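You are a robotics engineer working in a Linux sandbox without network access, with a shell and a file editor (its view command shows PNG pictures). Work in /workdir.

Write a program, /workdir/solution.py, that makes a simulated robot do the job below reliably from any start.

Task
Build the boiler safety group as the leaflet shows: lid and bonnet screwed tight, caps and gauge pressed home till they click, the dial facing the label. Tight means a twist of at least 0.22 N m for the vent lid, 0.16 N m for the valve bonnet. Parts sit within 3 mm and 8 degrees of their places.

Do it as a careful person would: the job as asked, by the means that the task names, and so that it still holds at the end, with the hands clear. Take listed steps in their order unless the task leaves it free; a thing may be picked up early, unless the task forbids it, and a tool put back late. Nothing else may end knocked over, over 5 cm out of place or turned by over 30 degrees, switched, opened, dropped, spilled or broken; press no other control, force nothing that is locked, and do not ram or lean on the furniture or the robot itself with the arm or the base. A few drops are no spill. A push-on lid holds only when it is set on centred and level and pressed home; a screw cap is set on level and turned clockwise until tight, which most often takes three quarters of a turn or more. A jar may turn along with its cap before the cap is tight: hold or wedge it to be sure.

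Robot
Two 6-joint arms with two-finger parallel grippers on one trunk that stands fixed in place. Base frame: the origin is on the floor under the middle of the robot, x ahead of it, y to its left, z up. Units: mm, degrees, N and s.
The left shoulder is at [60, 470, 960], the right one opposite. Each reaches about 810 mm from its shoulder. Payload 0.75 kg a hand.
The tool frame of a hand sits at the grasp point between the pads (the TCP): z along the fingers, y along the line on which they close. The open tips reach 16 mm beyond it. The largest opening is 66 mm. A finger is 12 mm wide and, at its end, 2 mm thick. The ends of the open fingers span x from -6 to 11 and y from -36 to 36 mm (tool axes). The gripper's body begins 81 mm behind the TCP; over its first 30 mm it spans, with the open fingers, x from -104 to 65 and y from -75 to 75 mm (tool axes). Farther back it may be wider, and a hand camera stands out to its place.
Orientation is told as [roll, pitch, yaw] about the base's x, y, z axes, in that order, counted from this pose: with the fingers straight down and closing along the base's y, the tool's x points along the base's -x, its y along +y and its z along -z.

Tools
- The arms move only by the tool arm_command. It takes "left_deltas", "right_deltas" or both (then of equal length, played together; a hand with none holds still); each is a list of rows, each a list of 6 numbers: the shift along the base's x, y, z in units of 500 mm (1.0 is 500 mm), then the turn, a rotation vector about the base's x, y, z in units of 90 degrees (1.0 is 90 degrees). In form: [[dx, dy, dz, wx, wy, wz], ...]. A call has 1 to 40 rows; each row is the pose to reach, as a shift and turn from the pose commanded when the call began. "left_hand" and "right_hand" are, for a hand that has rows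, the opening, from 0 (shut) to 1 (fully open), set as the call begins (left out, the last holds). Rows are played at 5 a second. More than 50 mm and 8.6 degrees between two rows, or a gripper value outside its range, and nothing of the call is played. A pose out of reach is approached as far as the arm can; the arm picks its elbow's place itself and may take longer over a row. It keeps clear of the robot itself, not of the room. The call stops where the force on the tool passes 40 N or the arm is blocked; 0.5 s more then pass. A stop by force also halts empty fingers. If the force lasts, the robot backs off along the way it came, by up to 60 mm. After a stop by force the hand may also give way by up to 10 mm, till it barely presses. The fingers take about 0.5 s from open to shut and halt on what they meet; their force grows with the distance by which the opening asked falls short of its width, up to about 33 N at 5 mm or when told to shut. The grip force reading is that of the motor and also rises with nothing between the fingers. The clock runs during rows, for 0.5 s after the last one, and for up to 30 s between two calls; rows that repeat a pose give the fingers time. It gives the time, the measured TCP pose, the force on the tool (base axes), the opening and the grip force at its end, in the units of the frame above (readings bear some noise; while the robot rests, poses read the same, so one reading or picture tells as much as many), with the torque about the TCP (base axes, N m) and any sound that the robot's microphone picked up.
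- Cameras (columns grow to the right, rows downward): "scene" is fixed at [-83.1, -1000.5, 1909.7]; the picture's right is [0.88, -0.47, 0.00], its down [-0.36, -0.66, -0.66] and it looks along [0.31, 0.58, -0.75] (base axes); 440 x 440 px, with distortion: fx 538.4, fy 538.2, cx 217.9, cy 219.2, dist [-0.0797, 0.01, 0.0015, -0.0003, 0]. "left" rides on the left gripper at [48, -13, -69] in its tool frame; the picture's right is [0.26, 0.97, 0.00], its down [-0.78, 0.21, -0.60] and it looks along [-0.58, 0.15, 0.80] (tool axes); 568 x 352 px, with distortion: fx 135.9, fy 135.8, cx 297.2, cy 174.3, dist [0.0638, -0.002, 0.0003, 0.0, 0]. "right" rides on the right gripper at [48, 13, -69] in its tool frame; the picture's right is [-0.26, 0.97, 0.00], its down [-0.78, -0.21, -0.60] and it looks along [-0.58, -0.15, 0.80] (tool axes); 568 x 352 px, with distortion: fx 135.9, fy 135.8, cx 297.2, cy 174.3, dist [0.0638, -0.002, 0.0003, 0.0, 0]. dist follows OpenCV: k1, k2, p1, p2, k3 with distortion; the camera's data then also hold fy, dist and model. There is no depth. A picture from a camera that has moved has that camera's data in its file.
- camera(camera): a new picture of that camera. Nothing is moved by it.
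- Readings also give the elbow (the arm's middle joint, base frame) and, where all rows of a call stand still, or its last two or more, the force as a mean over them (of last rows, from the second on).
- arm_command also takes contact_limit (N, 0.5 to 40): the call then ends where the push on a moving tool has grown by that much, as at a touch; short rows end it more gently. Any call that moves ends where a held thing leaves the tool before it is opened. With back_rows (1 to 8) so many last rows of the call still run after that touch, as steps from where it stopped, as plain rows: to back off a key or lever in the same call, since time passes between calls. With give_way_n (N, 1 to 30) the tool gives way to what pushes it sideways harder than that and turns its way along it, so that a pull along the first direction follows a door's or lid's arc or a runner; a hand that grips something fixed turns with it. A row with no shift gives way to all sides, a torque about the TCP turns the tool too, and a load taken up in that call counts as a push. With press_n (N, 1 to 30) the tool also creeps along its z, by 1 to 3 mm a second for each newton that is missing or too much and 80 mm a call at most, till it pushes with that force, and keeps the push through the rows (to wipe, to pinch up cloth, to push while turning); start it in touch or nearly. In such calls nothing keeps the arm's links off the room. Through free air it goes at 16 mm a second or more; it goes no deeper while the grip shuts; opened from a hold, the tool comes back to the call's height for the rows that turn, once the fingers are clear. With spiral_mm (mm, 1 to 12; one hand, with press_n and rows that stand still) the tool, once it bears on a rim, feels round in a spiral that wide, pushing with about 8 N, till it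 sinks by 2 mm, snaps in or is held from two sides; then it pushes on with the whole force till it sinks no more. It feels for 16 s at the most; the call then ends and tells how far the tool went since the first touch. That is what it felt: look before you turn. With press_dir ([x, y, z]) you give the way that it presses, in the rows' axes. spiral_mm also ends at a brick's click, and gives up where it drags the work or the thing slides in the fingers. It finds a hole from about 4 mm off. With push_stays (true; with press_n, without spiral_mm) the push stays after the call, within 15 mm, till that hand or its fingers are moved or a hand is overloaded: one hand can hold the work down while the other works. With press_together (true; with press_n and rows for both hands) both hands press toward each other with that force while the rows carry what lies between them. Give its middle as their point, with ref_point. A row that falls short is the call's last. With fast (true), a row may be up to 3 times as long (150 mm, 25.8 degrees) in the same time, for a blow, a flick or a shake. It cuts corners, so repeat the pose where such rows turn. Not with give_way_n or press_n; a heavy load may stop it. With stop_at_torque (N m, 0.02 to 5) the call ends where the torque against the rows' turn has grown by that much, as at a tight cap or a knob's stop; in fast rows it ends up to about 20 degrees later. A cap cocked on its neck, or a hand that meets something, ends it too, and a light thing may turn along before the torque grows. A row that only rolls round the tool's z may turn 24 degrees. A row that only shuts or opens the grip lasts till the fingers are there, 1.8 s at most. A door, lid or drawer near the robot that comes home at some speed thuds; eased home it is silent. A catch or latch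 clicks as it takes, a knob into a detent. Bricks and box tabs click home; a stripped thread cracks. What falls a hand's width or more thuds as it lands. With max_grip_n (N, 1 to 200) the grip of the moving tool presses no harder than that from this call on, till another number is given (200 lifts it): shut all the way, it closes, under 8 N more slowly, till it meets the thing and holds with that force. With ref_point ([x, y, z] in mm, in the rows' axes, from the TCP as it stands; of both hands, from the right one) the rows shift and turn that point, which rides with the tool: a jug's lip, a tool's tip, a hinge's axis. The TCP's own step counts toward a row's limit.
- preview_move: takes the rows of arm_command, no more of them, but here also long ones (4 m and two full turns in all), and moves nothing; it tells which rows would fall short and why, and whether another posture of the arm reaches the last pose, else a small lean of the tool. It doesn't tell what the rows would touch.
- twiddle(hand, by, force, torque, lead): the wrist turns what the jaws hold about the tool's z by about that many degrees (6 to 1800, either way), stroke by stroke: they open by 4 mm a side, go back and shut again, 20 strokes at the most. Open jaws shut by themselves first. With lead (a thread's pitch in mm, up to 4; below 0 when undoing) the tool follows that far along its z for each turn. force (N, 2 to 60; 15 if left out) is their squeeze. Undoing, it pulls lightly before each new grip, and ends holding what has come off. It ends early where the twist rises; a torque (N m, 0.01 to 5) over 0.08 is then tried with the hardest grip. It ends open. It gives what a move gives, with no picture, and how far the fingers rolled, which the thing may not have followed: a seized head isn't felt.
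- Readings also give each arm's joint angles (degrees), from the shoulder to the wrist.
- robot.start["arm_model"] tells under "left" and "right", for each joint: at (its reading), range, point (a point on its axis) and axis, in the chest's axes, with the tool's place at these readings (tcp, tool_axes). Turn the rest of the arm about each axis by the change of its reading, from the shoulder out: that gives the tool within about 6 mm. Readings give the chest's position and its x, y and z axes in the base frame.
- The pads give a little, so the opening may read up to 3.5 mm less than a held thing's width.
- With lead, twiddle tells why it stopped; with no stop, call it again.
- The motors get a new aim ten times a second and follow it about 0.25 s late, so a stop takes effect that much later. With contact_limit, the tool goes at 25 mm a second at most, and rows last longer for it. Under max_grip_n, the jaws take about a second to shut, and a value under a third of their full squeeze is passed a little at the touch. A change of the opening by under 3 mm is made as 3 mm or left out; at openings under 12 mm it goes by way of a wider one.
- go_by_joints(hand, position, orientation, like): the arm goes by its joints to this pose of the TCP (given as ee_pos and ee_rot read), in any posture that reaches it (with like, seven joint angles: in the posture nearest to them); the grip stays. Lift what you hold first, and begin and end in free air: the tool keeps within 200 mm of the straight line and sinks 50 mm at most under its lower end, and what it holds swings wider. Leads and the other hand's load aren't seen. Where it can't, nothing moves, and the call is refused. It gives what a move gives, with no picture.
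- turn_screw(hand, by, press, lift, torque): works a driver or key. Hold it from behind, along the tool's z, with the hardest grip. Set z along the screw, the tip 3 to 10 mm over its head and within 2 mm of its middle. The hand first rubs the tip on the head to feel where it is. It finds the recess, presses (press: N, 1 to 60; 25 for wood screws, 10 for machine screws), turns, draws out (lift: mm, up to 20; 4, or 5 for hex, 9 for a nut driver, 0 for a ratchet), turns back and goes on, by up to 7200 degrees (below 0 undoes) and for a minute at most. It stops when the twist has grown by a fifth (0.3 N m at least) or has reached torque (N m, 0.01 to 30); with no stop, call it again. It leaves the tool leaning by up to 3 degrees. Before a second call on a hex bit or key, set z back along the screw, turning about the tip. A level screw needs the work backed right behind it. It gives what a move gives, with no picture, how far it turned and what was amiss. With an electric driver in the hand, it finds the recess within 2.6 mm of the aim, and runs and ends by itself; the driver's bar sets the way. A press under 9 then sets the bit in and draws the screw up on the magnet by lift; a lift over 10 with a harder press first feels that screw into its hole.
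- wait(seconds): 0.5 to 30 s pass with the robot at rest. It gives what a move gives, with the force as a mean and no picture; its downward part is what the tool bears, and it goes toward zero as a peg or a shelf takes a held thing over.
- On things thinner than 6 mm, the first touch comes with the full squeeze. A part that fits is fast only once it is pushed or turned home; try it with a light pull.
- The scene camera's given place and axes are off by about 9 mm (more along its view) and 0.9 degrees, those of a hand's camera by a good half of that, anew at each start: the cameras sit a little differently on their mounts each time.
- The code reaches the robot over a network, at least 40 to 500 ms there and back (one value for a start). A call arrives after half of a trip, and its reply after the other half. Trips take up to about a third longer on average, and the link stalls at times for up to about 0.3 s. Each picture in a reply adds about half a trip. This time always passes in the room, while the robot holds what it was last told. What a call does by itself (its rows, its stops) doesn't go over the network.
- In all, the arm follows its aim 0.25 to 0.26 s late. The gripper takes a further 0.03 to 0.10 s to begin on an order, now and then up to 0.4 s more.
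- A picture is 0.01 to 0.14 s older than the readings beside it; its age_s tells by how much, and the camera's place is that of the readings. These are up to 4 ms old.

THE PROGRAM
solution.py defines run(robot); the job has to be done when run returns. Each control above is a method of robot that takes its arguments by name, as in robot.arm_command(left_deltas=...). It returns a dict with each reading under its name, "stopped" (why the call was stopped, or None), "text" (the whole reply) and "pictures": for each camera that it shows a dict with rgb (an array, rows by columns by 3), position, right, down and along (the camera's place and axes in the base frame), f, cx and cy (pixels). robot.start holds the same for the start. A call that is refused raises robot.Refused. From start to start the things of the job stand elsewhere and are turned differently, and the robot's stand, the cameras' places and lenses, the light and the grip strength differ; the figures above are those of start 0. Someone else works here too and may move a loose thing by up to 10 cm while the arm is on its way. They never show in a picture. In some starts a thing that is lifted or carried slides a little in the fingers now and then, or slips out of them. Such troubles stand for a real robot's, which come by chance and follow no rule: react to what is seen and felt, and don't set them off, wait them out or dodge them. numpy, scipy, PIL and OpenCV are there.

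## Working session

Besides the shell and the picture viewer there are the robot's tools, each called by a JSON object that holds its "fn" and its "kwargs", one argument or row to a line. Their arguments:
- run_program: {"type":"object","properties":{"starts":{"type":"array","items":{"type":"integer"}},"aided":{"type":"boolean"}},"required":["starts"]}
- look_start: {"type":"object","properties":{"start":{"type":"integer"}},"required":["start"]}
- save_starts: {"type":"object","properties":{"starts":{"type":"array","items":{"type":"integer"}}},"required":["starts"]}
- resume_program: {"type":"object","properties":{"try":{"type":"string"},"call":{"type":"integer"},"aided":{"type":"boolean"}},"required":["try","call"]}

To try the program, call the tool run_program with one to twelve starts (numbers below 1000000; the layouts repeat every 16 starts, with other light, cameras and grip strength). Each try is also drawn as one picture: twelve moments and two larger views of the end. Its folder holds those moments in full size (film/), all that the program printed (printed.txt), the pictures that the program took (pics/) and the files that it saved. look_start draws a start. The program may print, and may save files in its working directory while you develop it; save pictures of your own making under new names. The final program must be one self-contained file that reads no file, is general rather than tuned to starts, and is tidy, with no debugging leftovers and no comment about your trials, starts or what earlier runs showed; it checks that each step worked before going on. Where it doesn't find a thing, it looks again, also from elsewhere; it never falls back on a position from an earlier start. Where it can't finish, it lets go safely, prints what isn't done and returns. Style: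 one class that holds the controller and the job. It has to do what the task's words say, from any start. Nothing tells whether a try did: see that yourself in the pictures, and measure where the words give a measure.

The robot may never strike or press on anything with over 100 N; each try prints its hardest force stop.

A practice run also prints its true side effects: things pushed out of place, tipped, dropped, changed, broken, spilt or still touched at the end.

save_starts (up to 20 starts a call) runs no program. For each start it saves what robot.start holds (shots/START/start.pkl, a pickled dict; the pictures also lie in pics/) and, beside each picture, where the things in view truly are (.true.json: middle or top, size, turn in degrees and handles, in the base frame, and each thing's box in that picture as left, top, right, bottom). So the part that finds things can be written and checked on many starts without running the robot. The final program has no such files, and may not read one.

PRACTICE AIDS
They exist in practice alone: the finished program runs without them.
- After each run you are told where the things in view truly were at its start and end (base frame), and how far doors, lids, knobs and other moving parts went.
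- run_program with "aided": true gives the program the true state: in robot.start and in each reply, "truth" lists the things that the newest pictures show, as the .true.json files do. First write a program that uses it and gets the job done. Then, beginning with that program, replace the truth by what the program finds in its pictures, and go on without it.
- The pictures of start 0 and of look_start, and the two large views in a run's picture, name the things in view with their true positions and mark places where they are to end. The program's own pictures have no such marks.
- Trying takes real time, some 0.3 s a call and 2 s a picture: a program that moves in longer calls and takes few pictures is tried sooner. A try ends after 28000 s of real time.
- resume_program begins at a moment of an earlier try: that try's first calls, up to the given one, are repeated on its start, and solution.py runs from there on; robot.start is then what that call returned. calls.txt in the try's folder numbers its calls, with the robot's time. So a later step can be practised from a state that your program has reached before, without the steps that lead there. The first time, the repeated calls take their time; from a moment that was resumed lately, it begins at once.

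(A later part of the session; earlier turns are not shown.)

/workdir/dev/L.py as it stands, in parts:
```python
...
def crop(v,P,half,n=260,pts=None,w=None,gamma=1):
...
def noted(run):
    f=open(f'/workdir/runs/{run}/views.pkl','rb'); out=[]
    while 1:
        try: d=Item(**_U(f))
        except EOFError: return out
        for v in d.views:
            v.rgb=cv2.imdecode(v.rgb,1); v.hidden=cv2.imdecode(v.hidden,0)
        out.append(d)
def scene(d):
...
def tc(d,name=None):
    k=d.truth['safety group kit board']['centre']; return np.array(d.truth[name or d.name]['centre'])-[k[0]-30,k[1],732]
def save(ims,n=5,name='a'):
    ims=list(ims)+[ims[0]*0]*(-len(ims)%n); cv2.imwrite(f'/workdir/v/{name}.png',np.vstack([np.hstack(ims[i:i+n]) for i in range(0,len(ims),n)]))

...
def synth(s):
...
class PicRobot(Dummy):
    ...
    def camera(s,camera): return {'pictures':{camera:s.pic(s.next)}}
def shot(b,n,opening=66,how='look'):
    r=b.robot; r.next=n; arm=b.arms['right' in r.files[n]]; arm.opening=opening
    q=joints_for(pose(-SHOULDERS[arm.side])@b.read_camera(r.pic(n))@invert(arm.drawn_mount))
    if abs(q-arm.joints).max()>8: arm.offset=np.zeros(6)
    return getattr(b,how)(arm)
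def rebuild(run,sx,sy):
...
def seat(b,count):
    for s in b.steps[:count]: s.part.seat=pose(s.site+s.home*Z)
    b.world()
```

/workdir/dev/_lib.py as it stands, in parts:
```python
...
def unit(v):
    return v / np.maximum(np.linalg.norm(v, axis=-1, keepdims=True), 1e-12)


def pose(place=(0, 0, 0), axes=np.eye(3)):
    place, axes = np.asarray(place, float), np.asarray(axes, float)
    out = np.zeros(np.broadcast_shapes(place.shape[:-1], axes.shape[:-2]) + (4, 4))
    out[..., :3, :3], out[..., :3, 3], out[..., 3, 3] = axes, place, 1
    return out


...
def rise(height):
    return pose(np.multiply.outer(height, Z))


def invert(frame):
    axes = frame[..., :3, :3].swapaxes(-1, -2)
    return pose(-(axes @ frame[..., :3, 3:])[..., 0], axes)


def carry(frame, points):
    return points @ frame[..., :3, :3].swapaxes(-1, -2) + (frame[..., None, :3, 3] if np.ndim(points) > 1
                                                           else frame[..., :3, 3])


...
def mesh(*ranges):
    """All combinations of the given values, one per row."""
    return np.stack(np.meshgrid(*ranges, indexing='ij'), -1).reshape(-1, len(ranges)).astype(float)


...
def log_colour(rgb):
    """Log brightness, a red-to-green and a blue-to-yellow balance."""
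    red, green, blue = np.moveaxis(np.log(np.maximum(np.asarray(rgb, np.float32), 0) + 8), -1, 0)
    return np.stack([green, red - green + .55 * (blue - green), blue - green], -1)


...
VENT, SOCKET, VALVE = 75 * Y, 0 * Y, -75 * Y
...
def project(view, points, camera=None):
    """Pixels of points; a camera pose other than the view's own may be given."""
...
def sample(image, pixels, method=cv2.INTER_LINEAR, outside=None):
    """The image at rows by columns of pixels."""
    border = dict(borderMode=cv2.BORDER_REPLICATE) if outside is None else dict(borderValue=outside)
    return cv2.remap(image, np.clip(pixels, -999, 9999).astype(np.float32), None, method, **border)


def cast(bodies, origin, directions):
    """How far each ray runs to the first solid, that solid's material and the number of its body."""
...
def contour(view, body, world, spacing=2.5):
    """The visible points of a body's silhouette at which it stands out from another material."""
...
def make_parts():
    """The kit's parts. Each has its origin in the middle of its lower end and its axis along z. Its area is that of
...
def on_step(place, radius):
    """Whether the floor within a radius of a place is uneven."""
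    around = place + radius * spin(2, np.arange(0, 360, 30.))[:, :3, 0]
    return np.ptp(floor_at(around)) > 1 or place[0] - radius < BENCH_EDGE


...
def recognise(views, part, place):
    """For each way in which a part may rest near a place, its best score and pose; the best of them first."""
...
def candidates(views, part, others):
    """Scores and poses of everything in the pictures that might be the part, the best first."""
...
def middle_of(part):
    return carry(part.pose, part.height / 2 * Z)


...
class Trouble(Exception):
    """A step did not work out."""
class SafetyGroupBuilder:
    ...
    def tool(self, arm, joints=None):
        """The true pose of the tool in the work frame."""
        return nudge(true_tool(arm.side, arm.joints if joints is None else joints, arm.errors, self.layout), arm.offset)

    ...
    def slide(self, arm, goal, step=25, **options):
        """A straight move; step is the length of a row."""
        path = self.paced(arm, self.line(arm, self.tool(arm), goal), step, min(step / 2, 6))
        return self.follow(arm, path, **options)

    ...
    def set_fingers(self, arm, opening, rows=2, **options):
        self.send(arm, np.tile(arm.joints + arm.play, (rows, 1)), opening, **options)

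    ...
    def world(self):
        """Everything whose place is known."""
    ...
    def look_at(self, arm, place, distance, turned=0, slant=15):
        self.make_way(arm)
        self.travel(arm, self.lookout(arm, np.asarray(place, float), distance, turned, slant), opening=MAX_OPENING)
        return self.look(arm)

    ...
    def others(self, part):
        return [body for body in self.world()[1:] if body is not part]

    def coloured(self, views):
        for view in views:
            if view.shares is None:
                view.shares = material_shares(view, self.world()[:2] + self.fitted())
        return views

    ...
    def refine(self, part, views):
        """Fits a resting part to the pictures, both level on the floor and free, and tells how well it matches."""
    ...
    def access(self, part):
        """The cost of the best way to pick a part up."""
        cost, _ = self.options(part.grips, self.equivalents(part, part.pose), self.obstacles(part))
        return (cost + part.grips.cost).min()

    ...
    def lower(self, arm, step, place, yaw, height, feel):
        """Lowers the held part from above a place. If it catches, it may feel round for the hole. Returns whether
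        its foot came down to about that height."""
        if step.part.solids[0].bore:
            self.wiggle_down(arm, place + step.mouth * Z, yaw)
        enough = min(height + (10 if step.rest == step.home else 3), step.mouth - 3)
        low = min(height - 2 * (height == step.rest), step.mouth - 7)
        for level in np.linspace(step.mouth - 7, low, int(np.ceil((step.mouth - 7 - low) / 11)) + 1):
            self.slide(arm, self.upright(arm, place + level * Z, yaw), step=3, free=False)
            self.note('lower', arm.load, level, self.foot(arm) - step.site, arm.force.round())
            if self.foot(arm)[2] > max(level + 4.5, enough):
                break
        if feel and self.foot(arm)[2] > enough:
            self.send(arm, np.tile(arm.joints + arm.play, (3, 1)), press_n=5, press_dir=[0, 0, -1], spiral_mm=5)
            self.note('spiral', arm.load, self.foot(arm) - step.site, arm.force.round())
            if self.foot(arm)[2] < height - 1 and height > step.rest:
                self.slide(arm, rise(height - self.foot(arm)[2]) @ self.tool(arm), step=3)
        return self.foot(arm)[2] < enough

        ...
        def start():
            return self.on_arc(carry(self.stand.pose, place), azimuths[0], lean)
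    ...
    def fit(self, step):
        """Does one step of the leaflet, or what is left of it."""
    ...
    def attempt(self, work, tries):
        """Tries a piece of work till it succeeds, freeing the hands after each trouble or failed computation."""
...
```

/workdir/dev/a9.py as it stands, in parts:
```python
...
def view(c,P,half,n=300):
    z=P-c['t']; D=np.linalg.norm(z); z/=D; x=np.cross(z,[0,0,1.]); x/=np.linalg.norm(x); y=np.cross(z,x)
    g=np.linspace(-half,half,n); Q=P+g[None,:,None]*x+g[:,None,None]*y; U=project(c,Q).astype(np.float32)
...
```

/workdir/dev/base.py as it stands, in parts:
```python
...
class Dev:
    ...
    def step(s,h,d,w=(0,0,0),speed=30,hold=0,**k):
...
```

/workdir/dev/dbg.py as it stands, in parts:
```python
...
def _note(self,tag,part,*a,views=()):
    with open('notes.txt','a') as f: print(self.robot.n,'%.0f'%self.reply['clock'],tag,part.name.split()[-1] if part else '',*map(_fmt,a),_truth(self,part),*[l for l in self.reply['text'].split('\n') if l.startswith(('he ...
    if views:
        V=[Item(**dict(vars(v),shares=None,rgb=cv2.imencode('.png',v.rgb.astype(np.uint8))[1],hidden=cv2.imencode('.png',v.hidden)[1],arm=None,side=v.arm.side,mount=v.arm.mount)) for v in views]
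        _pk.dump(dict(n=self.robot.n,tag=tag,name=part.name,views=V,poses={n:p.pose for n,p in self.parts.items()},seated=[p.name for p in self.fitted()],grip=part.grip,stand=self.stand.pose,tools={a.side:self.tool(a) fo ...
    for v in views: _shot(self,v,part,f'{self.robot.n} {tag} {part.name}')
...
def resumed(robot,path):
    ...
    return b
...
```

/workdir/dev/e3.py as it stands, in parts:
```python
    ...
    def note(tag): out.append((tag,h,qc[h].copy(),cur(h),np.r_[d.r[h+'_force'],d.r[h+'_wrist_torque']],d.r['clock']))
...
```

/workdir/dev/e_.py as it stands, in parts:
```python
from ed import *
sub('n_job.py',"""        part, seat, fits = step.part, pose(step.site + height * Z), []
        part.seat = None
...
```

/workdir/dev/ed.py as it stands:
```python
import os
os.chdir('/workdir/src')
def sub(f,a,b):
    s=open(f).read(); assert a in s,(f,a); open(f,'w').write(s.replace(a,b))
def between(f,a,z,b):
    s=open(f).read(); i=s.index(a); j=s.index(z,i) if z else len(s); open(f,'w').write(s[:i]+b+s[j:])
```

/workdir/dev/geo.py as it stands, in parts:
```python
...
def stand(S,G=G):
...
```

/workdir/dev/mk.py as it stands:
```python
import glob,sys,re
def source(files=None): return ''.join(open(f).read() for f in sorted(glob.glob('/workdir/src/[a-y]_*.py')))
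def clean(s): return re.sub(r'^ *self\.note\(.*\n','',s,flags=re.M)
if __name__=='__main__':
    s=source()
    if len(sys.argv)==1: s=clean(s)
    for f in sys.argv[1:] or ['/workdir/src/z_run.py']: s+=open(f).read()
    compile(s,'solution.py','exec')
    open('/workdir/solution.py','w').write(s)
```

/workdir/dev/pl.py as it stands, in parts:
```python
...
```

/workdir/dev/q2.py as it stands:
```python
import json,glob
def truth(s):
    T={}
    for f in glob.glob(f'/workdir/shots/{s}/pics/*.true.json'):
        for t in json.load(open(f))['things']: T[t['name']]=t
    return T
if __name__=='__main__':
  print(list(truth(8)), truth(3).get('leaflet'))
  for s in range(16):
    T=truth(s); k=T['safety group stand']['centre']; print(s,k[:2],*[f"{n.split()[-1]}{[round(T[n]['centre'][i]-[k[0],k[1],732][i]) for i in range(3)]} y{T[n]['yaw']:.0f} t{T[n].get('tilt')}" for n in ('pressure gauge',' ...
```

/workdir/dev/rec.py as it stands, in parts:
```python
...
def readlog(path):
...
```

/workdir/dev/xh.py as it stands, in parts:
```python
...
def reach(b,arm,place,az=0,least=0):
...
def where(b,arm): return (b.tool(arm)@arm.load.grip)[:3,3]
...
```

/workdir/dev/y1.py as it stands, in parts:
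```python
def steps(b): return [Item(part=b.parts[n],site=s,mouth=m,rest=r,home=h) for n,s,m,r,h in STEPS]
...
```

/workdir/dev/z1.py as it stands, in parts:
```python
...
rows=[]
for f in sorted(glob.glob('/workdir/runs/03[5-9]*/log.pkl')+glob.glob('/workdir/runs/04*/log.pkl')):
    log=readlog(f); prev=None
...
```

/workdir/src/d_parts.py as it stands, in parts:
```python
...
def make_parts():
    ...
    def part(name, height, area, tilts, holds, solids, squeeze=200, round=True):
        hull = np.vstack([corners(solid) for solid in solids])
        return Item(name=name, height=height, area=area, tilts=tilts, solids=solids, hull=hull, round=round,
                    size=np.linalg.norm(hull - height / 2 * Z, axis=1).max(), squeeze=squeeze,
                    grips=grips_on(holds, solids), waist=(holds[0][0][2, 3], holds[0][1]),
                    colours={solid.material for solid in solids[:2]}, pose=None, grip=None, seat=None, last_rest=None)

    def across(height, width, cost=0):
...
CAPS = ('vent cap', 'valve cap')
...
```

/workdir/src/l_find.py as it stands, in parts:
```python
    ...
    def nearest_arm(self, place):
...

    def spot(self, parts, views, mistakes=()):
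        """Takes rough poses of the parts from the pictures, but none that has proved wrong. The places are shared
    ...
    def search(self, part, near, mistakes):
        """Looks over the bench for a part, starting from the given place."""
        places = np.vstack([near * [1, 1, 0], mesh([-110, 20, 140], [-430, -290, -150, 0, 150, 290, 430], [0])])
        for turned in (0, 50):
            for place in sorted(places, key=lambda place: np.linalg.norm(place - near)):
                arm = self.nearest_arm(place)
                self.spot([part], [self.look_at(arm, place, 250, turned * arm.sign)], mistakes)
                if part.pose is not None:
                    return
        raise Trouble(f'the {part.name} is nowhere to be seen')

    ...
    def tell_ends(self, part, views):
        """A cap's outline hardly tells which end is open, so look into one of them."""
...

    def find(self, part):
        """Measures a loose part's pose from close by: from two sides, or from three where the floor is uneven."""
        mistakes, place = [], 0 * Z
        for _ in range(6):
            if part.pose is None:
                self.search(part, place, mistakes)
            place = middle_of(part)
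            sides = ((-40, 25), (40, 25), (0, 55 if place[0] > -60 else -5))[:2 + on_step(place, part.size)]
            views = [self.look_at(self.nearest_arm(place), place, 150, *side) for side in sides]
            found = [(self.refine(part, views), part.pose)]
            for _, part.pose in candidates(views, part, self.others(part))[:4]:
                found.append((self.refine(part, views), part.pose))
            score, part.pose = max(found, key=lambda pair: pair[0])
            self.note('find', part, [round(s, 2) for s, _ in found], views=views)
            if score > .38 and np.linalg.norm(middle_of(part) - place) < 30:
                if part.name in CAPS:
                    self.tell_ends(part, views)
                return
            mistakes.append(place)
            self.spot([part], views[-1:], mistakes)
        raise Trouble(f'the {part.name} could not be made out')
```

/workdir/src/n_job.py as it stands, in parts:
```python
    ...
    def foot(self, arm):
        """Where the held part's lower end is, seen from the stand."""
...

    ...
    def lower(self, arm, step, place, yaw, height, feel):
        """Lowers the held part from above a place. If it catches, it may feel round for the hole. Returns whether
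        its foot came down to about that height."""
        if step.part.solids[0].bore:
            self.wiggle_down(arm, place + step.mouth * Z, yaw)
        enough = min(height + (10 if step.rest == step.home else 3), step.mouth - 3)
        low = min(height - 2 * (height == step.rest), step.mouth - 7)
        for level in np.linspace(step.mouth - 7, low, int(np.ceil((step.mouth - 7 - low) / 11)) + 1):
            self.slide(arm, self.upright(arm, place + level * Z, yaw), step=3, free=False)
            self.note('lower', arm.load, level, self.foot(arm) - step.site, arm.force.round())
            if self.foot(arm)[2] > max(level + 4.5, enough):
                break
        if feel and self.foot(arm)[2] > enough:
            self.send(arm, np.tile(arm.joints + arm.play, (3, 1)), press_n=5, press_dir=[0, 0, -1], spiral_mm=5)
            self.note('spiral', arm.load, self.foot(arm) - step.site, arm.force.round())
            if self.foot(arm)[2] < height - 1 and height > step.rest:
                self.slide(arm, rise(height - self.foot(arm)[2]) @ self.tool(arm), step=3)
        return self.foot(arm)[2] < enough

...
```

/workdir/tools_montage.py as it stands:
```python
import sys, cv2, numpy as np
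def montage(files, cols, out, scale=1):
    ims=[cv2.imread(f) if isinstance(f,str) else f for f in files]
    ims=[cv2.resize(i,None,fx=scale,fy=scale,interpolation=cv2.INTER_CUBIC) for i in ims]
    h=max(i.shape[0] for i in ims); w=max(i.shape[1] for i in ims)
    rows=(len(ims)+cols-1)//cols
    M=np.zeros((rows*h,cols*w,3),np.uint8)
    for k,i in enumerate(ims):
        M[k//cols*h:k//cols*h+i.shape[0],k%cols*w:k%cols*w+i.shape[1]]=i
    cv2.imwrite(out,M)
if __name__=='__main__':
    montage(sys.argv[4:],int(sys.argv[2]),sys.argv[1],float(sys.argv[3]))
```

```bash
cd /workdir/dev; cat > z10.py <<'E'
from L import *
import re
for f in sorted(glob.glob('/workdir/runs/039*/log.pkl')+glob.glob('/workdir/runs/04*/log.pkl')):
    log=readlog(f); notes={}
    try:
        for l in open(f.replace('log.pkl','notes.txt')):
            w=l.split()
            if len(w)>3 and w[2]=='spiral': notes[int(w[0])]=' '.join(w[3:10])+' '+l.split('|T')[-1].split('err')[0]+l.split('foot')[-1].strip()[:18]
    except FileNotFoundError: pass
    for n,(name,k,d) in enumerate(log):
        if 'spiral_mm' in k and 'gauge' in notes.get(n,''):
            print(f.split('/')[3][-3:],n,notes.get(n),'|',' '.join(l for l in d['text'].split('\n') if not l.startswith(('left','right','chest','clock','stops','truth')))[:170])
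E
python z10.py; cat > ../solution.py <<'E'
def run(robot):
    print(robot.start['text'])
E
```

```text
169 568 gauge [-0.7 -5.8 61.9] [-2.0 1.0 3.0]  [2.0 -1.0 97.0] 60.0 tilt 2/2 stop | the left tool went since the first touch: [-3.1, -1.7, -11.6] stopped in row 3 (left hand): it sank and bears again, or is held from two sides; the commanded pose is now 
169 598 gauge [-0.5 -0.9 61.1] [1.0 -1.0 5.0]  [0.0 -1.0 97.0] 59.0 tilt 4/2 stop | the left tool went since the first touch: [-1.5, 1.6, -10.2] stopped in row 3 (left hand): it sank and bears again, or is held from two sides; the commanded pose is now t
170 603 gauge [-1.6 -2.7 62.1] [-3.0 0.0 -1.0]  [-2.0 -1.0 98.0] 60.0 tilt 3/2 stop | the left tool went since the first touch: [-5.7, -2.1, -10.7] stopped in row 3 (left hand): it sank and bears again, or is held from two sides; the commanded pose is now 
183 581 gauge [5.8 -7.3 72.4] [6.0 4.0 6.0]  [9.0 -6.0 109.0] 71.0 tilt 3/2 | the right tool went since the first touch: [2.3, -10.0, -0.2]
183 590 gauge [1.6 -0.3 61.8] [-2.0 -1.0 2.0]  [1.0 -1.0 97.0] 60.0 tilt 3/3 stop | the right tool went since the first touch: [-1.0, -1.7, -9.6] stopped in row 3 (right hand): it sank and bears again, or is held from two sides; the commanded pose is now
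183 621 gauge [1.3 4.2 71.2] [2.0 0.0 11.0]  [0.0 2.0 107.0] 70.0 tilt 2/2 | the right tool went since the first touch: [-5.6, 1.2, -1.3]
183 629 gauge [2.6 0.3 72.6] [-4.0 -4.0 2.0]  [2.0 -1.0 108.0] 70.0 tilt 5/2 | the right tool went since the first touch: [-1.6, -5.7, -0.2]
183 638 gauge [0.7 2.3 61.1] [2.0 0.0 1.0]  [0.0 0.0 97.0] 60.0 tilt 0/2 stop | the right tool went since the first touch: [-1.4, 1.8, -11.7] stopped in row 3 (right hand): it sank and bears again, or is held from two sides; the commanded pose is now
187 642 gauge [-1.7 -2.4 72.6] [-10.0 5.0 5.0]  [-3.0 -11.0 108.0] 72.0 tilt 0/1 | the left tool went since the first touch: [-3.6, -0.8, -0.1]
187 651 gauge [0.8 -2.5 61.2] [-5.0 4.0 3.0]  [-2.0 -6.0 97.0] 60.0 tilt 3/3 stop | the left tool went since the first touch: [-0.8, 2.2, -10.5] stopped in row 3 (left hand): it sank and bears again, or is held from two sides; the commanded pose is now t
187 717 gauge [0.4 0.6 60.0] [-2.0 0.0 8.0]  [-2.0 -3.0 97.0] 59.0 tilt 3/3 | the left tool went since the first touch: [-1.0, 1.7, -0.6]
179 548 gauge [-0.3 -2.7 61.9] [-3.0 2.0 1.0]  [0.0 -2.0 98.0] 60.0 tilt 4/3 stop | the left tool went since the first touch: [-0.4, -0.1, -9.2] stopped in row 3 (left hand): it sank and bears again, or is held from two sides; the commanded pose is now t
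185 536 gauge [-0.3 -0.7 61.4] [-2.0 1.0 1.0]  [0.0 -1.0 98.0] 60.0 tilt 3/2 stop | the left tool went since the first touch: [-1.8, 0.9, -10.7] stopped in row 3 (left hand): it sank and bears again, or is held from two sides; the commanded pose is now t
188 633 gauge [-0.1 -2.3 59.9] [-3.0 2.0 3.0]  [1.0 -1.0 97.0] 60.0 tilt 1/3 stop | the left tool went since the first touch: [-1.3, 0.0, -10.8] stopped in row 3 (left hand): it sank and bears again, or is held from two sides; the commanded pose is now t
191 679 gauge [1.0 -1.9 61.8] [-3.0 2.0 3.0]  [1.0 0.0 97.0] 60.0 tilt 0/3 stop | the left tool went since the first touch: [0.1, 1.1, -10.2] stopped in row 3 (left hand): it sank and bears again, or is held from two sides; the commanded pose is now th
191 710 gauge [1.2 1.0 61.2] [1.0 3.0 5.0]  [1.0 0.0 97.0] 60.0 tilt 0/2 stop | the right tool went since the first touch: [-2.5, -0.9, -11.8] stopped in row 3 (right hand): it sank and bears again, or is held from two sides; the commanded pose is no
```

{"fn": "resume_program", "kwargs": {
  "try": "050_start208",
  "call": 597,
  "aided": true
}}

```text
start 208: the program ran to its end; ended at 1202 s after 0 calls; force stops 0; side effects: group gauge is still touched; picture: runs/053_start208/film.png
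truly, at the start (base frame, mm): float middle [370.0, 66.0, 756.0], turned -63.0 degrees; fibre washer middle [433.0, 260.0, 741.0], turned -90.0 degrees; valve spindle middle [487.0, -189.0, 762.0], turned 68.0 degrees; spring middle [509.0, -363.0, 749.0], turned -57.0 degrees; spring collar middle [449.0, -236.0, 736.0], turned -134.0 degrees; vent lid middle [577.0, 312.0, 748.0], turned -179.0 degrees; vent cap middle [489.0, 331.0, 739.0], turned 165.0 degrees; valve bonnet middle [621.0, -197.0, 750.0], turned 157.0 degrees; valve cap middle [361.0, -185.0, 741.0], turned -112.0 degrees; pressure gauge middle [638.0, -96.0, 744.0], turned 93.0 degrees; safety group stand middle [473.0, -30.0, 782.0], turned -90.0 degrees; safety group kit board middle [503.0, -30.0, 735.0], turned -90.0 degrees
truly, at the end (base frame, mm): float middle [473.0, 44.0, 816.0], turned 167.0 degrees; fibre washer middle [473.0, 45.0, 821.0], turned -100.0 degrees; valve spindle middle [474.0, -106.0, 828.0], turned 145.0 degrees; spring middle [474.0, -106.0, 821.0], turned 48.0 degrees; spring collar middle [474.0, -105.0, 842.0], turned 163.0 degrees; vent lid middle [473.0, 45.0, 839.0], turned 82.0 degrees; vent cap middle [473.0, 45.0, 853.0], turned -86.0 degrees; valve bonnet middle [474.0, -105.0, 836.0], turned 102.0 degrees; valve cap middle [474.0, -105.0, 862.0], turned -61.0 degrees; pressure gauge middle [491.0, -35.0, 825.0], turned -92.0 degrees; safety group stand middle [473.0, -30.0, 782.0], turned -90.0 degrees; safety group kit board middle [503.0, -30.0, 735.0], turned -90.0 degrees; leaflet middle [815.0, 65.0, 853.0], turned -93.0 degrees
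clock: 1201.8
left_ee_pos: [328.6, 4.3, 880.0]
left_ee_rot: [4.3, -63.8, -17.9]
left_force: [0.1, 0.1, 0.1]
left_mean force: [-0.16, 0.17, 0.28]
left_wrist_torque: [0.0, -0.02, 0.0]
left_gripper_width: 65.9
left_finger_force: 0.1
left_joint angles: [77.5, 34.2, 0.0, 99.4, -86.3, 54.2, 124.2]
left_elbow: [107.0, 257.1, 1175.0]
right_ee_pos: [488.4, -36.1, 836.5]
right_ee_rot: [-3.4, -23.6, 92.3]
right_force: [1.5, 1.9, -0.4]
right_mean force: [0.14, 0.16, 5.13]
right_wrist_torque: [-0.08, 0.0, 0.01]
right_gripper_width: 22.5
right_finger_force: 33.5
right_joint angles: [40.1, 48.5, 0.0, 59.9, 19.7, 55.5, -60.5]
right_elbow: [262.1, -300.2, 1113.9]
right joints allow a turn about the tool's z of: [230.0, -110.0]
the right tool went since the first touch: [13.0, -8.9, -15.9]
chest position: [-0.0, -0.0, 960.2]
chest axes: [[1.0, 0.0, 0.0], [0.0, 1.0, 0.0], [0.0, 0.0, 1.0]]
stopped in row 3 (right hand): it sank and bears again, or is held from two sides; the commanded pose is now the measured one
```

```bash
cd /workdir/dev; cat > e1.py <<'E'
from ed import *
sub('n_job.py','''            if self.foot(arm)[2] < height - 1 and height > step.rest:
                self.slide(arm, rise(height - self.foot(arm)[2]) @ self.tool(arm), step=3)
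''','''            foot = self.foot(arm) - step.site
            if np.hypot(*foot[:2]) > 9:
                self.slide(arm, rise(step.mouth + 5 - foot[2]) @ self.tool(arm), step=6)
            elif foot[2] < height - 1 and height > step.rest:
                self.slide(arm, rise(height - foot[2]) @ self.tool(arm), step=3)
''')
sub('n_job.py','''it may feel round for the hole. Returns whether
        its foot came down to about that height."""''','''it may feel round for the hole; if it then
        sinks beside the site, it is lifted again. Returns whether its foot came down to about that height."""''')
E
python e1.py; python pl.py 050_start209 523 -30 170 330; sed -n 170,330p ../runs/050_start209/calls.txt | grep -v camera | awk '{printf "%s:%s ",$1,$2}'
```

```text
c200 476s p237l 10,105,185 | c202 479s p239l -36,79,189 | c204 483s p241l 62,399,109 | c206 488s p243l 42,376,115 | c208 492s p246l 13,416,99 | c210 496s p248l 10,415,98 | c212 500s p250l -1,363,107 | c217 511s p255l 61,397,113 | c219 515s p257l 39,381,115 | c221 522s p260l 50,381,52 | c231 542s p270l -7,70,172 | c232 543s p271r -14,-34,236 | c234 546s p273l 0,74,155 | c235 547s p274r -14,-33,236 | c240 557s p280l -47,217,51 | c246 569s p286l -43,204,106 | c248 574s p288l -50,223,110 | c250 581s p291l -62,218,54 | c260 602s p301l -0,69,168 | c261 602s p302r -65,-42,213 | c263 605s p304l -0,70,152 | c264 606s p305r -64,-42,213 | c271 615s p313l -2,71,147 | c272 616s p314r -64,-41,213 | c282 633s p324l 3,66,190 | c283 634s p325r -64,-41,212 | c286 641s p328r -135,-120,115 | c288 646s p330r -130,-110,106 | c290 649s p333r -93,-82,103 | c292 658s p335r -143,-121,72 | c301 678s p344r 2,-64,169 | c302 679s p345l -53,38,168 | c304 682s p348r -1,-63,150 | c305 682s p349l -54,38,167 | c313 695s p357r 0,-65,159 | c314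 696s p358l -54,39,164 | c317 703s p361r 76,-241,108 | c319 708s p363r 78,-227,102 | c321 714s p365r 70,-231,77
170:399.2 171:400.7 172:406.1 173:407.4 174:408.6 175:410.5 176:417.5 177:419.8 178:425.3 179:426.5 180:427.8 181:429.6 182:435.1 183:436.7 184:442.1 185:443.4 186:445.1 187:451.4 188:452.9 189:457.7 190:458.9 191:460.1 192:461.9 193:463.6 194:465.2 195:466.6 196:468.4 197:469.8 198:471.8 199:475.2 201:479.0 203:483.1 205:487.3 207:491.4 209:495.5 211:499.6 213:503.6 214:505.7 215:506.9 216:510.5 218:514.6 220:522.0 222:525.5 223:526.7 224:528.0 225:529.2 226:530.5 227:532.7 228:534.5 229:538.4 230:542.1 233:545.8 236:549.1 237:550.4 238:553.4 239:556.5 241:559.0 242:561.1 243:562.8 244:565.0 245:568.8 247:573.2 249:581.1 251:584.5 252:585.8 253:587.1 254:588.4 255:589.7 256:591.9 257:593.8 258:597.6 259:601.5 262:604.7 265:607.3 266:608.5 267:609.8 268:611.0 269:613.2 270:614.8 273:617.5 274:618.8 275:620.2 276:621.5 277:623.5 278:628.0 279:629.3 280:630.9 281:632.9 284:637.5 285:640.9 287:645.2 289:648.9 291:658.0 293:661.4 294:662.6 295:663.9 296:665.1 297:667.4 298:669.3 299:674.0 300:678.1 303:681.5 306:684.1 307:685.4 308:687.6 309:689.4 310:691.3 311:692.9 312:695.1 315:699.9 316:703.1 318:707.5 320:713.2 322:716.9 323:718.1 324:719.4 325:720.6 326:721.8 327:724.1 328:725.9 329:728.8 330:732.8 
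```

```bash
cd /workdir/dev; cat > z11.py <<'E'
from L import *
b=rebuild('050_start209',523,-30); seat(b,3); g=b.parts['vent cap']
V={n:shot(b,n) for n in (241,243,246,248,250,255,257)}
ims=[]
for ns in ((241,243,246),(255,257)):
    views=b.coloured([V[n] for n in ns]); found=[]
    for s,g.pose in candidates(views,g,b.others(g))[:4]:
        sc=b.refine(g,views); found.append((sc,g.pose)); print(ns,round(s,2),round(sc,2),middle_of(g),g.pose[:3,2],'access %.0f'%b.access(g))
    g.pose=max(found,key=lambda p:p[0])[1]
    ims+=[crop(v,middle_of(g),30,280,contour(v,g,b.world(),1.5).point) for v in views]
base=g.pose
for dy in (-3,-2,-1,0,1,2,4):
    out=[]
    for dz in (-1.5,0,1.5):
        g.pose=pose((0,dy,dz))@base; out.append('%.0f'%b.access(g))
    print(dy,out)
save(ims,5)
E
python z11.py
```

```text
(241, 243, 246) 0.48 0.45 [ 60.24 379.12  -3.58] [ 1.  0. -0.] access inf
(241, 243, 246) 0.47 0.45 [ 59.93 381.85  -4.42] [-0.  0.  1.] access 3
(255, 257) 0.52 0.46 [ 58.96 380.48  -3.66] [-0.02 -1.   -0.  ] access 6
(255, 257) 0.51 0.48 [ 58.91 381.23  -2.25] [-0.18 -0.07  0.98] access 11
(255, 257) 0.49 0.5 [ 58.13 381.71   0.66] [-0.4  -0.26  0.88] access 11
-3 ['16', '13', '8']
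-2 ['14', '12', '8']
-1 ['14', '12', '8']
0 ['13', '11', '8']
1 ['13', '11', '8']
2 ['11', '10', '8']
4 ['10', '9', '6']
```

View /workdir/v/a.png

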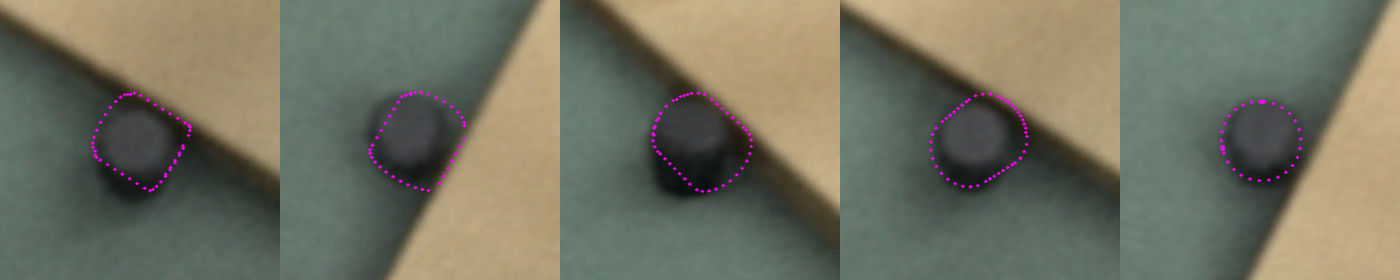

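```bash
cd /workdir/dev; cat > z12.py <<'E'
from L import *
B=synth(2); B.note=lambda *a,**k:None
def shading(view,part):
    eye=view.camera[:3,3]; m=middle_of(part); ahead=unit(m-eye); right=unit(np.cross(ahead,Z+.01*X)); axes=np.array([np.cross(ahead,right),right])
    P=m+mesh(*[np.linspace(-1,1,25)*part.size]*2)@axes; reach,_,body=cast([part],eye,P-eye); hit=cv2.erode(np.uint8(body>=0).reshape(25,25),np.ones((3,3))).ravel()>0
    pts=eye+reach[hit,None]*(P-eye)[hit]; loc=carry(invert(part.pose),pts); end=(loc[:,2]<.01)|(np.hypot(loc[:,0],loc[:,1])<part.solids[0].half[0]-.01)
    n=np.where(end[:,None],np.sign(loc[:,2:]-part.height/2)*Z,unit(loc*[1,1,0]))@part.pose[:3,:3].T
    light=log_colour(sample(view.rgb,project(view,pts)[None]))[0,:,0]
    return np.cov(light,n[:,2])[0,1]/np.sqrt((light.var()+.003)*(n[:,2].var()+.01))
for run in sorted(glob.glob('/workdir/runs/0[2-4]*/views.pkl')):
    run=run.split('/')[-2]
    try: N=noted(run)
    except Exception: continue
    for d in N:
        if d.name not in sys.argv[1:] or d.tag!='find' or d.name not in d.truth: continue
        part,world=scene(d); out={}
        B.parts={p.name:p for p in world[2:]}; B.parts[part.name]=part; B.stand=world[1]
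        if part.pose is None or np.linalg.norm(middle_of(part)-tc(d))>12: continue
        for p in B.parts.values():
            if p.name in d.seated: p.seat=invert(d.stand)@p.pose
        c=candidates(B.coloured(d.views),part,B.others(part))
        for s,part.pose in c[:4]:
            if np.linalg.norm(middle_of(part)-tc(d))>12: continue
            sc=B.refine(part,d.views); t=np.degrees(np.arccos(abs(part.pose[2,2]))); k='up' if t<12 else 'lying' if t>78 else 'slant'
            out[k]=max(out.get(k,(0,0)),(sc,np.mean([shading(v,part) for v in d.views])))
        print(run[:3],run[9:],d.n,d.name.split()[-1],'T',d.truth[d.name]['tilt'],tc(d)[2],len(d.views),*[f'{k} {v[0]:.2f}/{v[1]:.2f}' for k,v in sorted(out.items(),reverse=True)])
E
python z12.py "vent cap" > o1.txt & python z12.py "spring collar" "valve cap" > o2.txt; wait; cat o1.txt; awk '$6!=0 || $7<0 || $8>2' o2.txt
```

```text
035 160 220 cap T 0 7.0 2 up 0.76/0.72 lying 0.62/0.72
035 161 236 cap T 0 -5.0 2 up 0.52/0.82 lying 0.43/0.48
035 162 247 cap T 0 7.0 2 up 0.74/0.54 lying 0.56/0.46
035 164 242 cap T 0 7.0 2 up 0.77/0.73 slant 0.57/0.19 lying 0.59/0.72
035 165 233 cap T 0 -5.0 2 up 0.47/0.77 slant 0.45/0.49 lying 0.41/0.73
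035 167 212 cap T 0 7.0 2 up 0.69/0.71 slant 0.56/0.29 lying 0.53/0.66
035 168 194 cap T 0 7.0 2 up 0.79/0.68 lying 0.59/0.67
035 171 278 cap T 0 7.0 2 up 0.78/0.64 lying 0.61/0.49
035 172 258 cap T 0 7.0 2 up 0.78/0.66 slant 0.59/0.09 lying 0.54/0.69
035 174 188 cap T 90 -4.0 2 up 0.49/0.47 lying 0.55/0.64
037 160 220 cap T 0 7.0 2 up 0.73/0.75 lying 0.57/0.75
037 160 247 cap T 90 8.0 2 slant 0.66/0.35 lying 0.74/0.55
037 160 269 cap T 180 7.0 2 up 0.68/-0.21 lying 0.52/-0.48
037 160 285 cap T 90 8.0 2 slant 0.63/0.44 lying 0.71/0.60
039 166 225 cap T 0 7.0 2 up 0.70/0.61 lying 0.53/0.55
039 169 237 cap T 0 7.0 2 up 0.74/0.54 lying 0.52/0.61
039 170 251 cap T 0 7.0 2 up 0.63/0.67 slant 0.58/0.23 lying 0.47/0.63
039 175 247 cap T 0 7.0 2 up 0.67/0.52 lying 0.47/0.52
039 183 244 cap T 0 7.0 2 up 0.68/0.66 slant 0.57/0.33 lying 0.50/0.54
039 187 266 cap T 0 7.0 2 up 0.70/0.62 lying 0.51/0.60
041 179 213 cap T 0 7.0 2 up 0.63/0.51 lying 0.47/0.50
041 185 184 cap T 0 7.0 2 up 0.73/0.54 lying 0.49/0.62
041 188 212 cap T 0 7.0 3 up 0.74/0.45 slant 0.53/-0.10 lying 0.51/0.45
041 189 231 cap T 0 7.0 2 up 0.69/0.67 lying 0.55/0.62
041 191 275 cap T 0 7.0 2 up 0.73/0.47 lying 0.48/0.36
041 191 284 cap T 0 7.0 2 up 0.57/0.56 lying 0.38/0.45
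041 191 290 cap T 0 7.0 2 up 0.72/0.41 lying 0.50/0.41
035 164 340 collar T 0 -7.0 2 up 0.77/0.22 lying 0.45/-0.11
035 172 361 collar T 0 -7.0 2 up 0.72/0.24 lying 0.41/-0.06
035 174 479 cap T 32 3.0 2 slant 0.71/0.25 lying 0.48/0.03
037 160 346 cap T 90 15.0 2 slant 0.39/0.14 lying 0.73/0.57
037 160 369 cap T 180 9.0 2 up 0.68/0.05 slant 0.55/-0.22
039 170 360 collar T 0 -7.0 2 up 0.50/0.24 lying 0.35/-0.10
039 187 583 cap T 0 -3.0 2 up 0.67/0.75 lying 0.41/0.27
041 179 311 collar T 0 4.0 3 up 0.81/0.19 slant 0.66/-0.08
041 188 353 collar T 0 -7.0 2 up 0.49/0.37 slant 0.36/-0.05
041 189 340 collar T 0 4.0 3 up 0.78/0.15 slant 0.65/-0.02
041 189 500 cap T 0 9.0 3 up 0.74/0.52 slant 0.57/0.28
```

```bash
cd /workdir/dev; cat ../runs/044_start205/printed.txt | cut -c1-200 | head -20; cat > z13.py <<'E'
from L import *
# score every loose part of a like colour at the place of each true part
B=synth(2); B.note=lambda *a,**k:None
groups=[('vent lid','valve spindle','spring collar'),('vent cap','valve bonnet','pressure gauge','spring'),('fibre washer','valve cap'),('float','pressure gauge','spring')]
runs=sorted(glob.glob('/workdir/runs/0[34][1579]*/views.pkl'))[int(sys.argv[1])::4]
for run in runs:
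    run=run.split('/')[-2]
    try: N=noted(run)
    except Exception: continue
    for d in N:
        if d.tag!='find' or d.name not in d.truth: continue
        part,world=scene(d)
        if part.pose is None or np.linalg.norm(middle_of(part)-tc(d))>12 or part.pose[2,3]>45: continue
        B.parts={p.name:p for p in world[2:]}; B.stand=world[1]
        for p in B.parts.values():
            if p.name in d.seated: p.seat=invert(d.stand)@p.pose
        B.coloured(d.views); own=B.refine(part,d.views); place=middle_of(part); part.pose=None; out=[]; P={p.name:p for p in make_parts()} if 'P' not in globals() else P
        for name in {n for g in groups if d.name in g for n in g}-{d.name}:
            r=P[name]; keep=B.parts.get(name); B.parts[name]=r; r.pose=None; best=0
            for s,r.pose in candidates(d.views,r,B.others(r))[:4]:
                if np.linalg.norm(middle_of(r)-place)<35: best=max(best,B.refine(r,d.views))
            r.pose=None; B.parts.pop(name)
            if keep: B.parts[name]=keep
            if best>.3: out.append(f'{name} {best:.2f}')
        if out: print(run[9:],d.n,d.name,d.truth[d.name]['tilt'],'%.2f'%own,'as',*out,flush=True)
E
python z13.py 0 > o1.txt & python z13.py 1 > o2.txt; wait; cat o1.txt o2.txt | sort -k3,4
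```

```text
Trouble: the left arm was stopped on its way.
Trouble: the left arm was stopped on its way.
Trouble: the fingers missed the valve spindle.
Trouble: the fingers missed the valve spindle.
The safety group is built.
Still running in the background as job /tmp/bash_jobs.1000/65493940e5a5 (pid 11187).
```

```bash
cd /workdir/dev; cat o1.txt o2.txt | cut -d' ' -f1,3- | sort -k2,3 | awk '{printf "%s; ", $0} NR%3==0{print ""}'
```

```text
160 pressure gauge 90 0.67 as valve bonnet 0.33; 160 pressure gauge 90 0.73 as valve bonnet 0.35; 164 pressure gauge 90 0.71 as valve bonnet 0.35; 
164 pressure gauge 90 0.72 as valve bonnet 0.34; 165 pressure gauge 90 0.64 as valve bonnet 0.41; 165 pressure gauge 90 0.72 as valve bonnet 0.34; 
172 pressure gauge 90 0.73 as valve bonnet 0.32; 179 pressure gauge 90 0.68 as valve bonnet 0.35; 179 pressure gauge 90 0.69 as valve bonnet 0.31; 
189 pressure gauge 90 0.71 as valve bonnet 0.36; 189 pressure gauge 90 0.71 as valve bonnet 0.37; 189 pressure gauge 90 0.71 as valve bonnet 0.38; 
189 pressure gauge 90 0.71 as valve bonnet 0.38; 189 pressure gauge 90 0.71 as valve bonnet 0.40; 189 pressure gauge 90 0.71 as valve bonnet 0.41; 
189 pressure gauge 90 0.72 as valve bonnet 0.38; 189 pressure gauge 90 0.72 as valve bonnet 0.38; 189 pressure gauge 90 0.72 as valve bonnet 0.38; 
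189 pressure gauge 90 0.72 as valve bonnet 0.39; 189 pressure gauge 90 0.72 as valve bonnet 0.39; 189 pressure gauge 90 0.72 as valve bonnet 0.39; 
189 pressure gauge 90 0.72 as valve bonnet 0.39; 189 pressure gauge 90 0.72 as valve bonnet 0.39; 189 pressure gauge 90 0.72 as valve bonnet 0.40; 
189 pressure gauge 90 0.72 as valve bonnet 0.40; 189 pressure gauge 90 0.72 as valve bonnet 0.41; 189 pressure gauge 90 0.72 as valve bonnet 0.44; 
189 pressure gauge 90 0.73 as valve bonnet 0.39; 189 pressure gauge 90 0.73 as valve bonnet 0.39; 189 pressure gauge 90 0.73 as valve bonnet 0.40; 
189 pressure gauge 90 0.73 as valve bonnet 0.40; 189 pressure gauge 90 0.73 as valve bonnet 0.40; 189 pressure gauge 90 0.73 as valve bonnet 0.41; 
189 pressure gauge 90 0.73 as valve bonnet 0.41; 189 pressure gauge 90 0.73 as valve bonnet 0.42; 189 pressure gauge 90 0.74 as valve bonnet 0.40; 
189 pressure gauge 90 0.74 as valve bonnet 0.46; 189 pressure gauge 90 0.75 as valve bonnet 0.36; 189 pressure gauge 90 0.75 as valve bonnet 0.39; 
189 pressure gauge 90 0.75 as valve bonnet 0.40; 189 pressure gauge 90 0.75 as valve bonnet 0.42; 189 pressure gauge 90 0.76 as valve bonnet 0.41; 
189 pressure gauge 90 0.76 as valve bonnet 0.42; 189 pressure gauge 95 0.65 as valve bonnet 0.38; 191 pressure gauge 90 0.68 as valve bonnet 0.33; 
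160 spring collar 0 0.82 as valve spindle 0.32; 164 spring collar 0 0.77 as valve spindle 0.31; 165 spring collar 0 0.82 as valve spindle 0.32; 
179 spring collar 0 0.81 as valve spindle 0.36; 189 spring collar 0 0.78 as valve spindle 0.37; 166 valve bonnet 93 0.71 as pressure gauge 0.33; 
160 valve spindle 0 0.77 as spring collar 0.74; 164 valve spindle 0 0.78 as spring collar 0.72; 165 valve spindle 0 0.77 as spring collar 0.68; 
166 valve spindle 0 0.78 as spring collar 0.75; 171 valve spindle 0 0.76 as spring collar 0.67; 172 valve spindle 0 0.79 as spring collar 0.69; 
179 valve spindle 0 0.77 as spring collar 0.70; 189 valve spindle 0 0.75 as spring collar 0.63; 191 valve spindle 97 0.65 as spring collar 0.35; 
```

```bash
cd /workdir/dev; cat > e1.py <<'E'
from ed import *
between('l_find.py','    def find(self, part):',None,'''    def is_another(self, part, views, score):
        """Whether another loose part of like colour matches far better at a part's place. It then gets that place."""
        place, frame = middle_of(part), part.pose
        part.pose = None
        for other in self.parts.values():
            if score < .6 and other is not part and other.seat is None and other.colours & part.colours:
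                before, other.pose = other.pose, recognise(views, other, place)[0][1]
                if self.refine(other, views) > score + .25:
                    return True
                other.pose = before
        part.pose = frame
        return False

    def find(self, part):
        """Measures a loose part's pose from close by: from two sides, or from three where the floor is uneven. The
        sides differ from one time to the next, and of two like matches the upright one is taken."""
        mistakes, place = [], 0 * Z
        for _ in range(6):
            if part.pose is None:
                self.search(part, place, mistakes)
            place, aside, part.looks = middle_of(part), (0, 20, -20)[part.looks % 3], part.looks + 1
            sides = ((-40, 25), (40, 25), (0, 55 if place[0] > -60 else -5))[:2 + on_step(place, part.size + 5)]
            views = [self.look_at(self.nearest_arm(place), place, 150, turned + aside, slant) for turned, slant in sides]
            found = [(self.refine(part, views), part.pose)]
            for _, part.pose in candidates(views, part, self.others(part))[:4]:
                found.append((self.refine(part, views), part.pose))
            score, part.pose = max(found, key=lambda pair: pair[0] + .03 * (abs(pair[1][2, 2]) > .97))
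            self.note('find', part, [round(s, 2) for s, _ in found], views=views)
            if score > .38 and np.linalg.norm(middle_of(part) - place) < 30 and not self.is_another(part, views, score):
                if part.name in CAPS:
                    self.tell_ends(part, views)
                return
            mistakes.append(place)
            self.spot([part], views[-1:], mistakes)
        raise Trouble(f'the {part.name} could not be made out')
''')
sub('l_find.py','''            views = [self.look_at(self.nearest_arm(place), place, 150, turned + aside, slant) for turned, slant in sides]
''','''            arm = self.nearest_arm(place)
            views = [self.look_at(arm, place, 150, turned + aside, slant) for turned, slant in sides]
''')
sub('d_parts.py','''                    colours={solid.material for solid in solids[:2]}, pose=None, grip=None, seat=None, last_rest=None)''','''                    colours={solid.material for solid in solids[:2]},
                    pose=None, grip=None, seat=None, last_rest=None, looks=0)''')
E
python e1.py; cat > z14.py <<'E'
from L import *
b=rebuild('050_start208',473,-30); seat(b,9); b.stand_pushed=True
for n in (612,614,616,626,629,647): shot(b,n,66 if n!=616 else 36.6)
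for s in b.steps[:9]: s.done=True
g=b.parts['pressure gauge']; b.steps[9].reached=True; g.pose=g.last_rest=b.stand.pose@pose(SOCKET+62*Z); g.width=23.6
del b.note; b.robot=Item(n=0,truth={}); b.reply={'clock':0}; b.views=b.views[-2:]; os.makedirs('/workdir/runs/st',exist_ok=True)
for p in b.parts.values(): p.grips=None
d=dict(vars(b)); d.pop('robot'); pickle.dump((d,0,{}),open('/workdir/runs/st/208.pkl','wb'))
E
python z14.py; cat > z15.py <<'E'

def run(robot):
    b=resumed(robot,'st/208'); arm=b.arms[1]
    for a in b.arms: a.play=np.zeros(6); a.offset=np.zeros(6)
    b.set_fingers(arm,37,rows=3); b.slide(arm,rise(45)@b.tool(arm),step=12); b.stand_pushed=True
    print(b.attempt(lambda: b.fit(b.steps[9]),4)); b.attempt(b.finish,2)
E
python mk.py rec.py dbg.py z15.py
```

```text
(no output)
```

{"fn": "resume_program", "kwargs": {
  "try": "050_start208",
  "call": 597,
  "aided": true
}}

```text
start 208: the program ran to its end; ended at 2225 s after 515 calls; force stops 0; side effects: none; picture: runs/054_start208/film.png
truly, at the start (base frame, mm): float middle [370.0, 66.0, 756.0], turned -63.0 degrees; fibre washer middle [433.0, 260.0, 741.0], turned -90.0 degrees; valve spindle middle [487.0, -189.0, 762.0], turned 68.0 degrees; spring middle [509.0, -363.0, 749.0], turned -57.0 degrees; spring collar middle [449.0, -236.0, 736.0], turned -134.0 degrees; vent lid middle [577.0, 312.0, 748.0], turned -179.0 degrees; vent cap middle [489.0, 331.0, 739.0], turned 165.0 degrees; valve bonnet middle [621.0, -197.0, 750.0], turned 157.0 degrees; valve cap middle [361.0, -185.0, 741.0], turned -112.0 degrees; pressure gauge middle [638.0, -96.0, 744.0], turned 93.0 degrees; safety group stand middle [473.0, -30.0, 782.0], turned -90.0 degrees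; safety group kit board middle [503.0, -30.0, 735.0], turned -90.0 degrees
truly, at the end (base frame, mm): fibre washer middle [473.0, 45.0, 821.0], turned -100.0 degrees; vent lid middle [473.0, 45.0, 839.0], turned 83.0 degrees; vent cap middle [473.0, 45.0, 853.0], turned -86.0 degrees; valve bonnet middle [474.0, -105.0, 836.0], turned 102.0 degrees; valve cap middle [474.0, -105.0, 862.0], turned -61.0 degrees; pressure gauge middle [498.0, -151.0, 777.0], turned 75.0 degrees; blue thermometer middle [598.0, 474.0, 743.0], turned -90.0 degrees; red thermometer middle [598.0, 546.0, 743.0], turned -90.0 degrees; air vent middle [660.0, 474.0, 762.0], turned -90.0 degrees; square parts block middle [629.0, 510.0, 733.0], turned -90.0 degrees; blue valve cap middle [583.0, 615.0, 735.0], turned -90.0 degrees; air vent middle [660.0, 546.0, 762.0], turned -90.0 degrees
Trouble: the pressure gauge is nowhere to be seen.
Trouble: the pressure gauge is nowhere to be seen.
Trouble: the pressure gauge is nowhere to be seen.
Trouble: the pressure gauge is nowhere to be seen.
False
```

```bash
cd /workdir/dev; ls ../runs/054_start208 | head -30; cut -c1-200 ../runs/054_start208/notes.txt | head -20; ls ../runs/054_start208/pics | grep png | sort -n | sed -n 1,40p | tr '\n' ' '
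```

```text
calls.txt
dbg_0007_001.png
dbg_0007_002.png
film
film.png
log.pkl
notes.txt
pics
printed.txt
solution.py
views.pkl
7 1218 find gauge (-0.11)  |T [25.0 -121.0 45.0] err [-25.5 125.5 53.1] foot 2.0 tilt 135/7
131 1469 TROUBLE  the pressure gauge is nowhere to be seen 
257 1716 TROUBLE  the pressure gauge is nowhere to be seen 
384 1964 TROUBLE  the pressure gauge is nowhere to be seen 
511 2218 TROUBLE  the pressure gauge is nowhere to be seen 
660_right.png 662_right.png 664_right.png 666_right.png 668_right.png 670_right.png 673_left.png 676_right.png 680_left.png 683_right.png 686_left.png 689_right.png 692_left.png 695_right.png 698_left.png 701_right.png 704_left.png 707_right.png 710_left.png 714_right.png 717_left.png 720_right.png 723_left.png 726_right.png 728_right.png 730_right.png 732_right.png 734_right.png 737_left.png 740_right.png 743_left.png 746_right.png 750_left.png 753_right.png 756_left.png 759_right.png 762_left.png 765_right.png 768_left.png 771_right.png 
```

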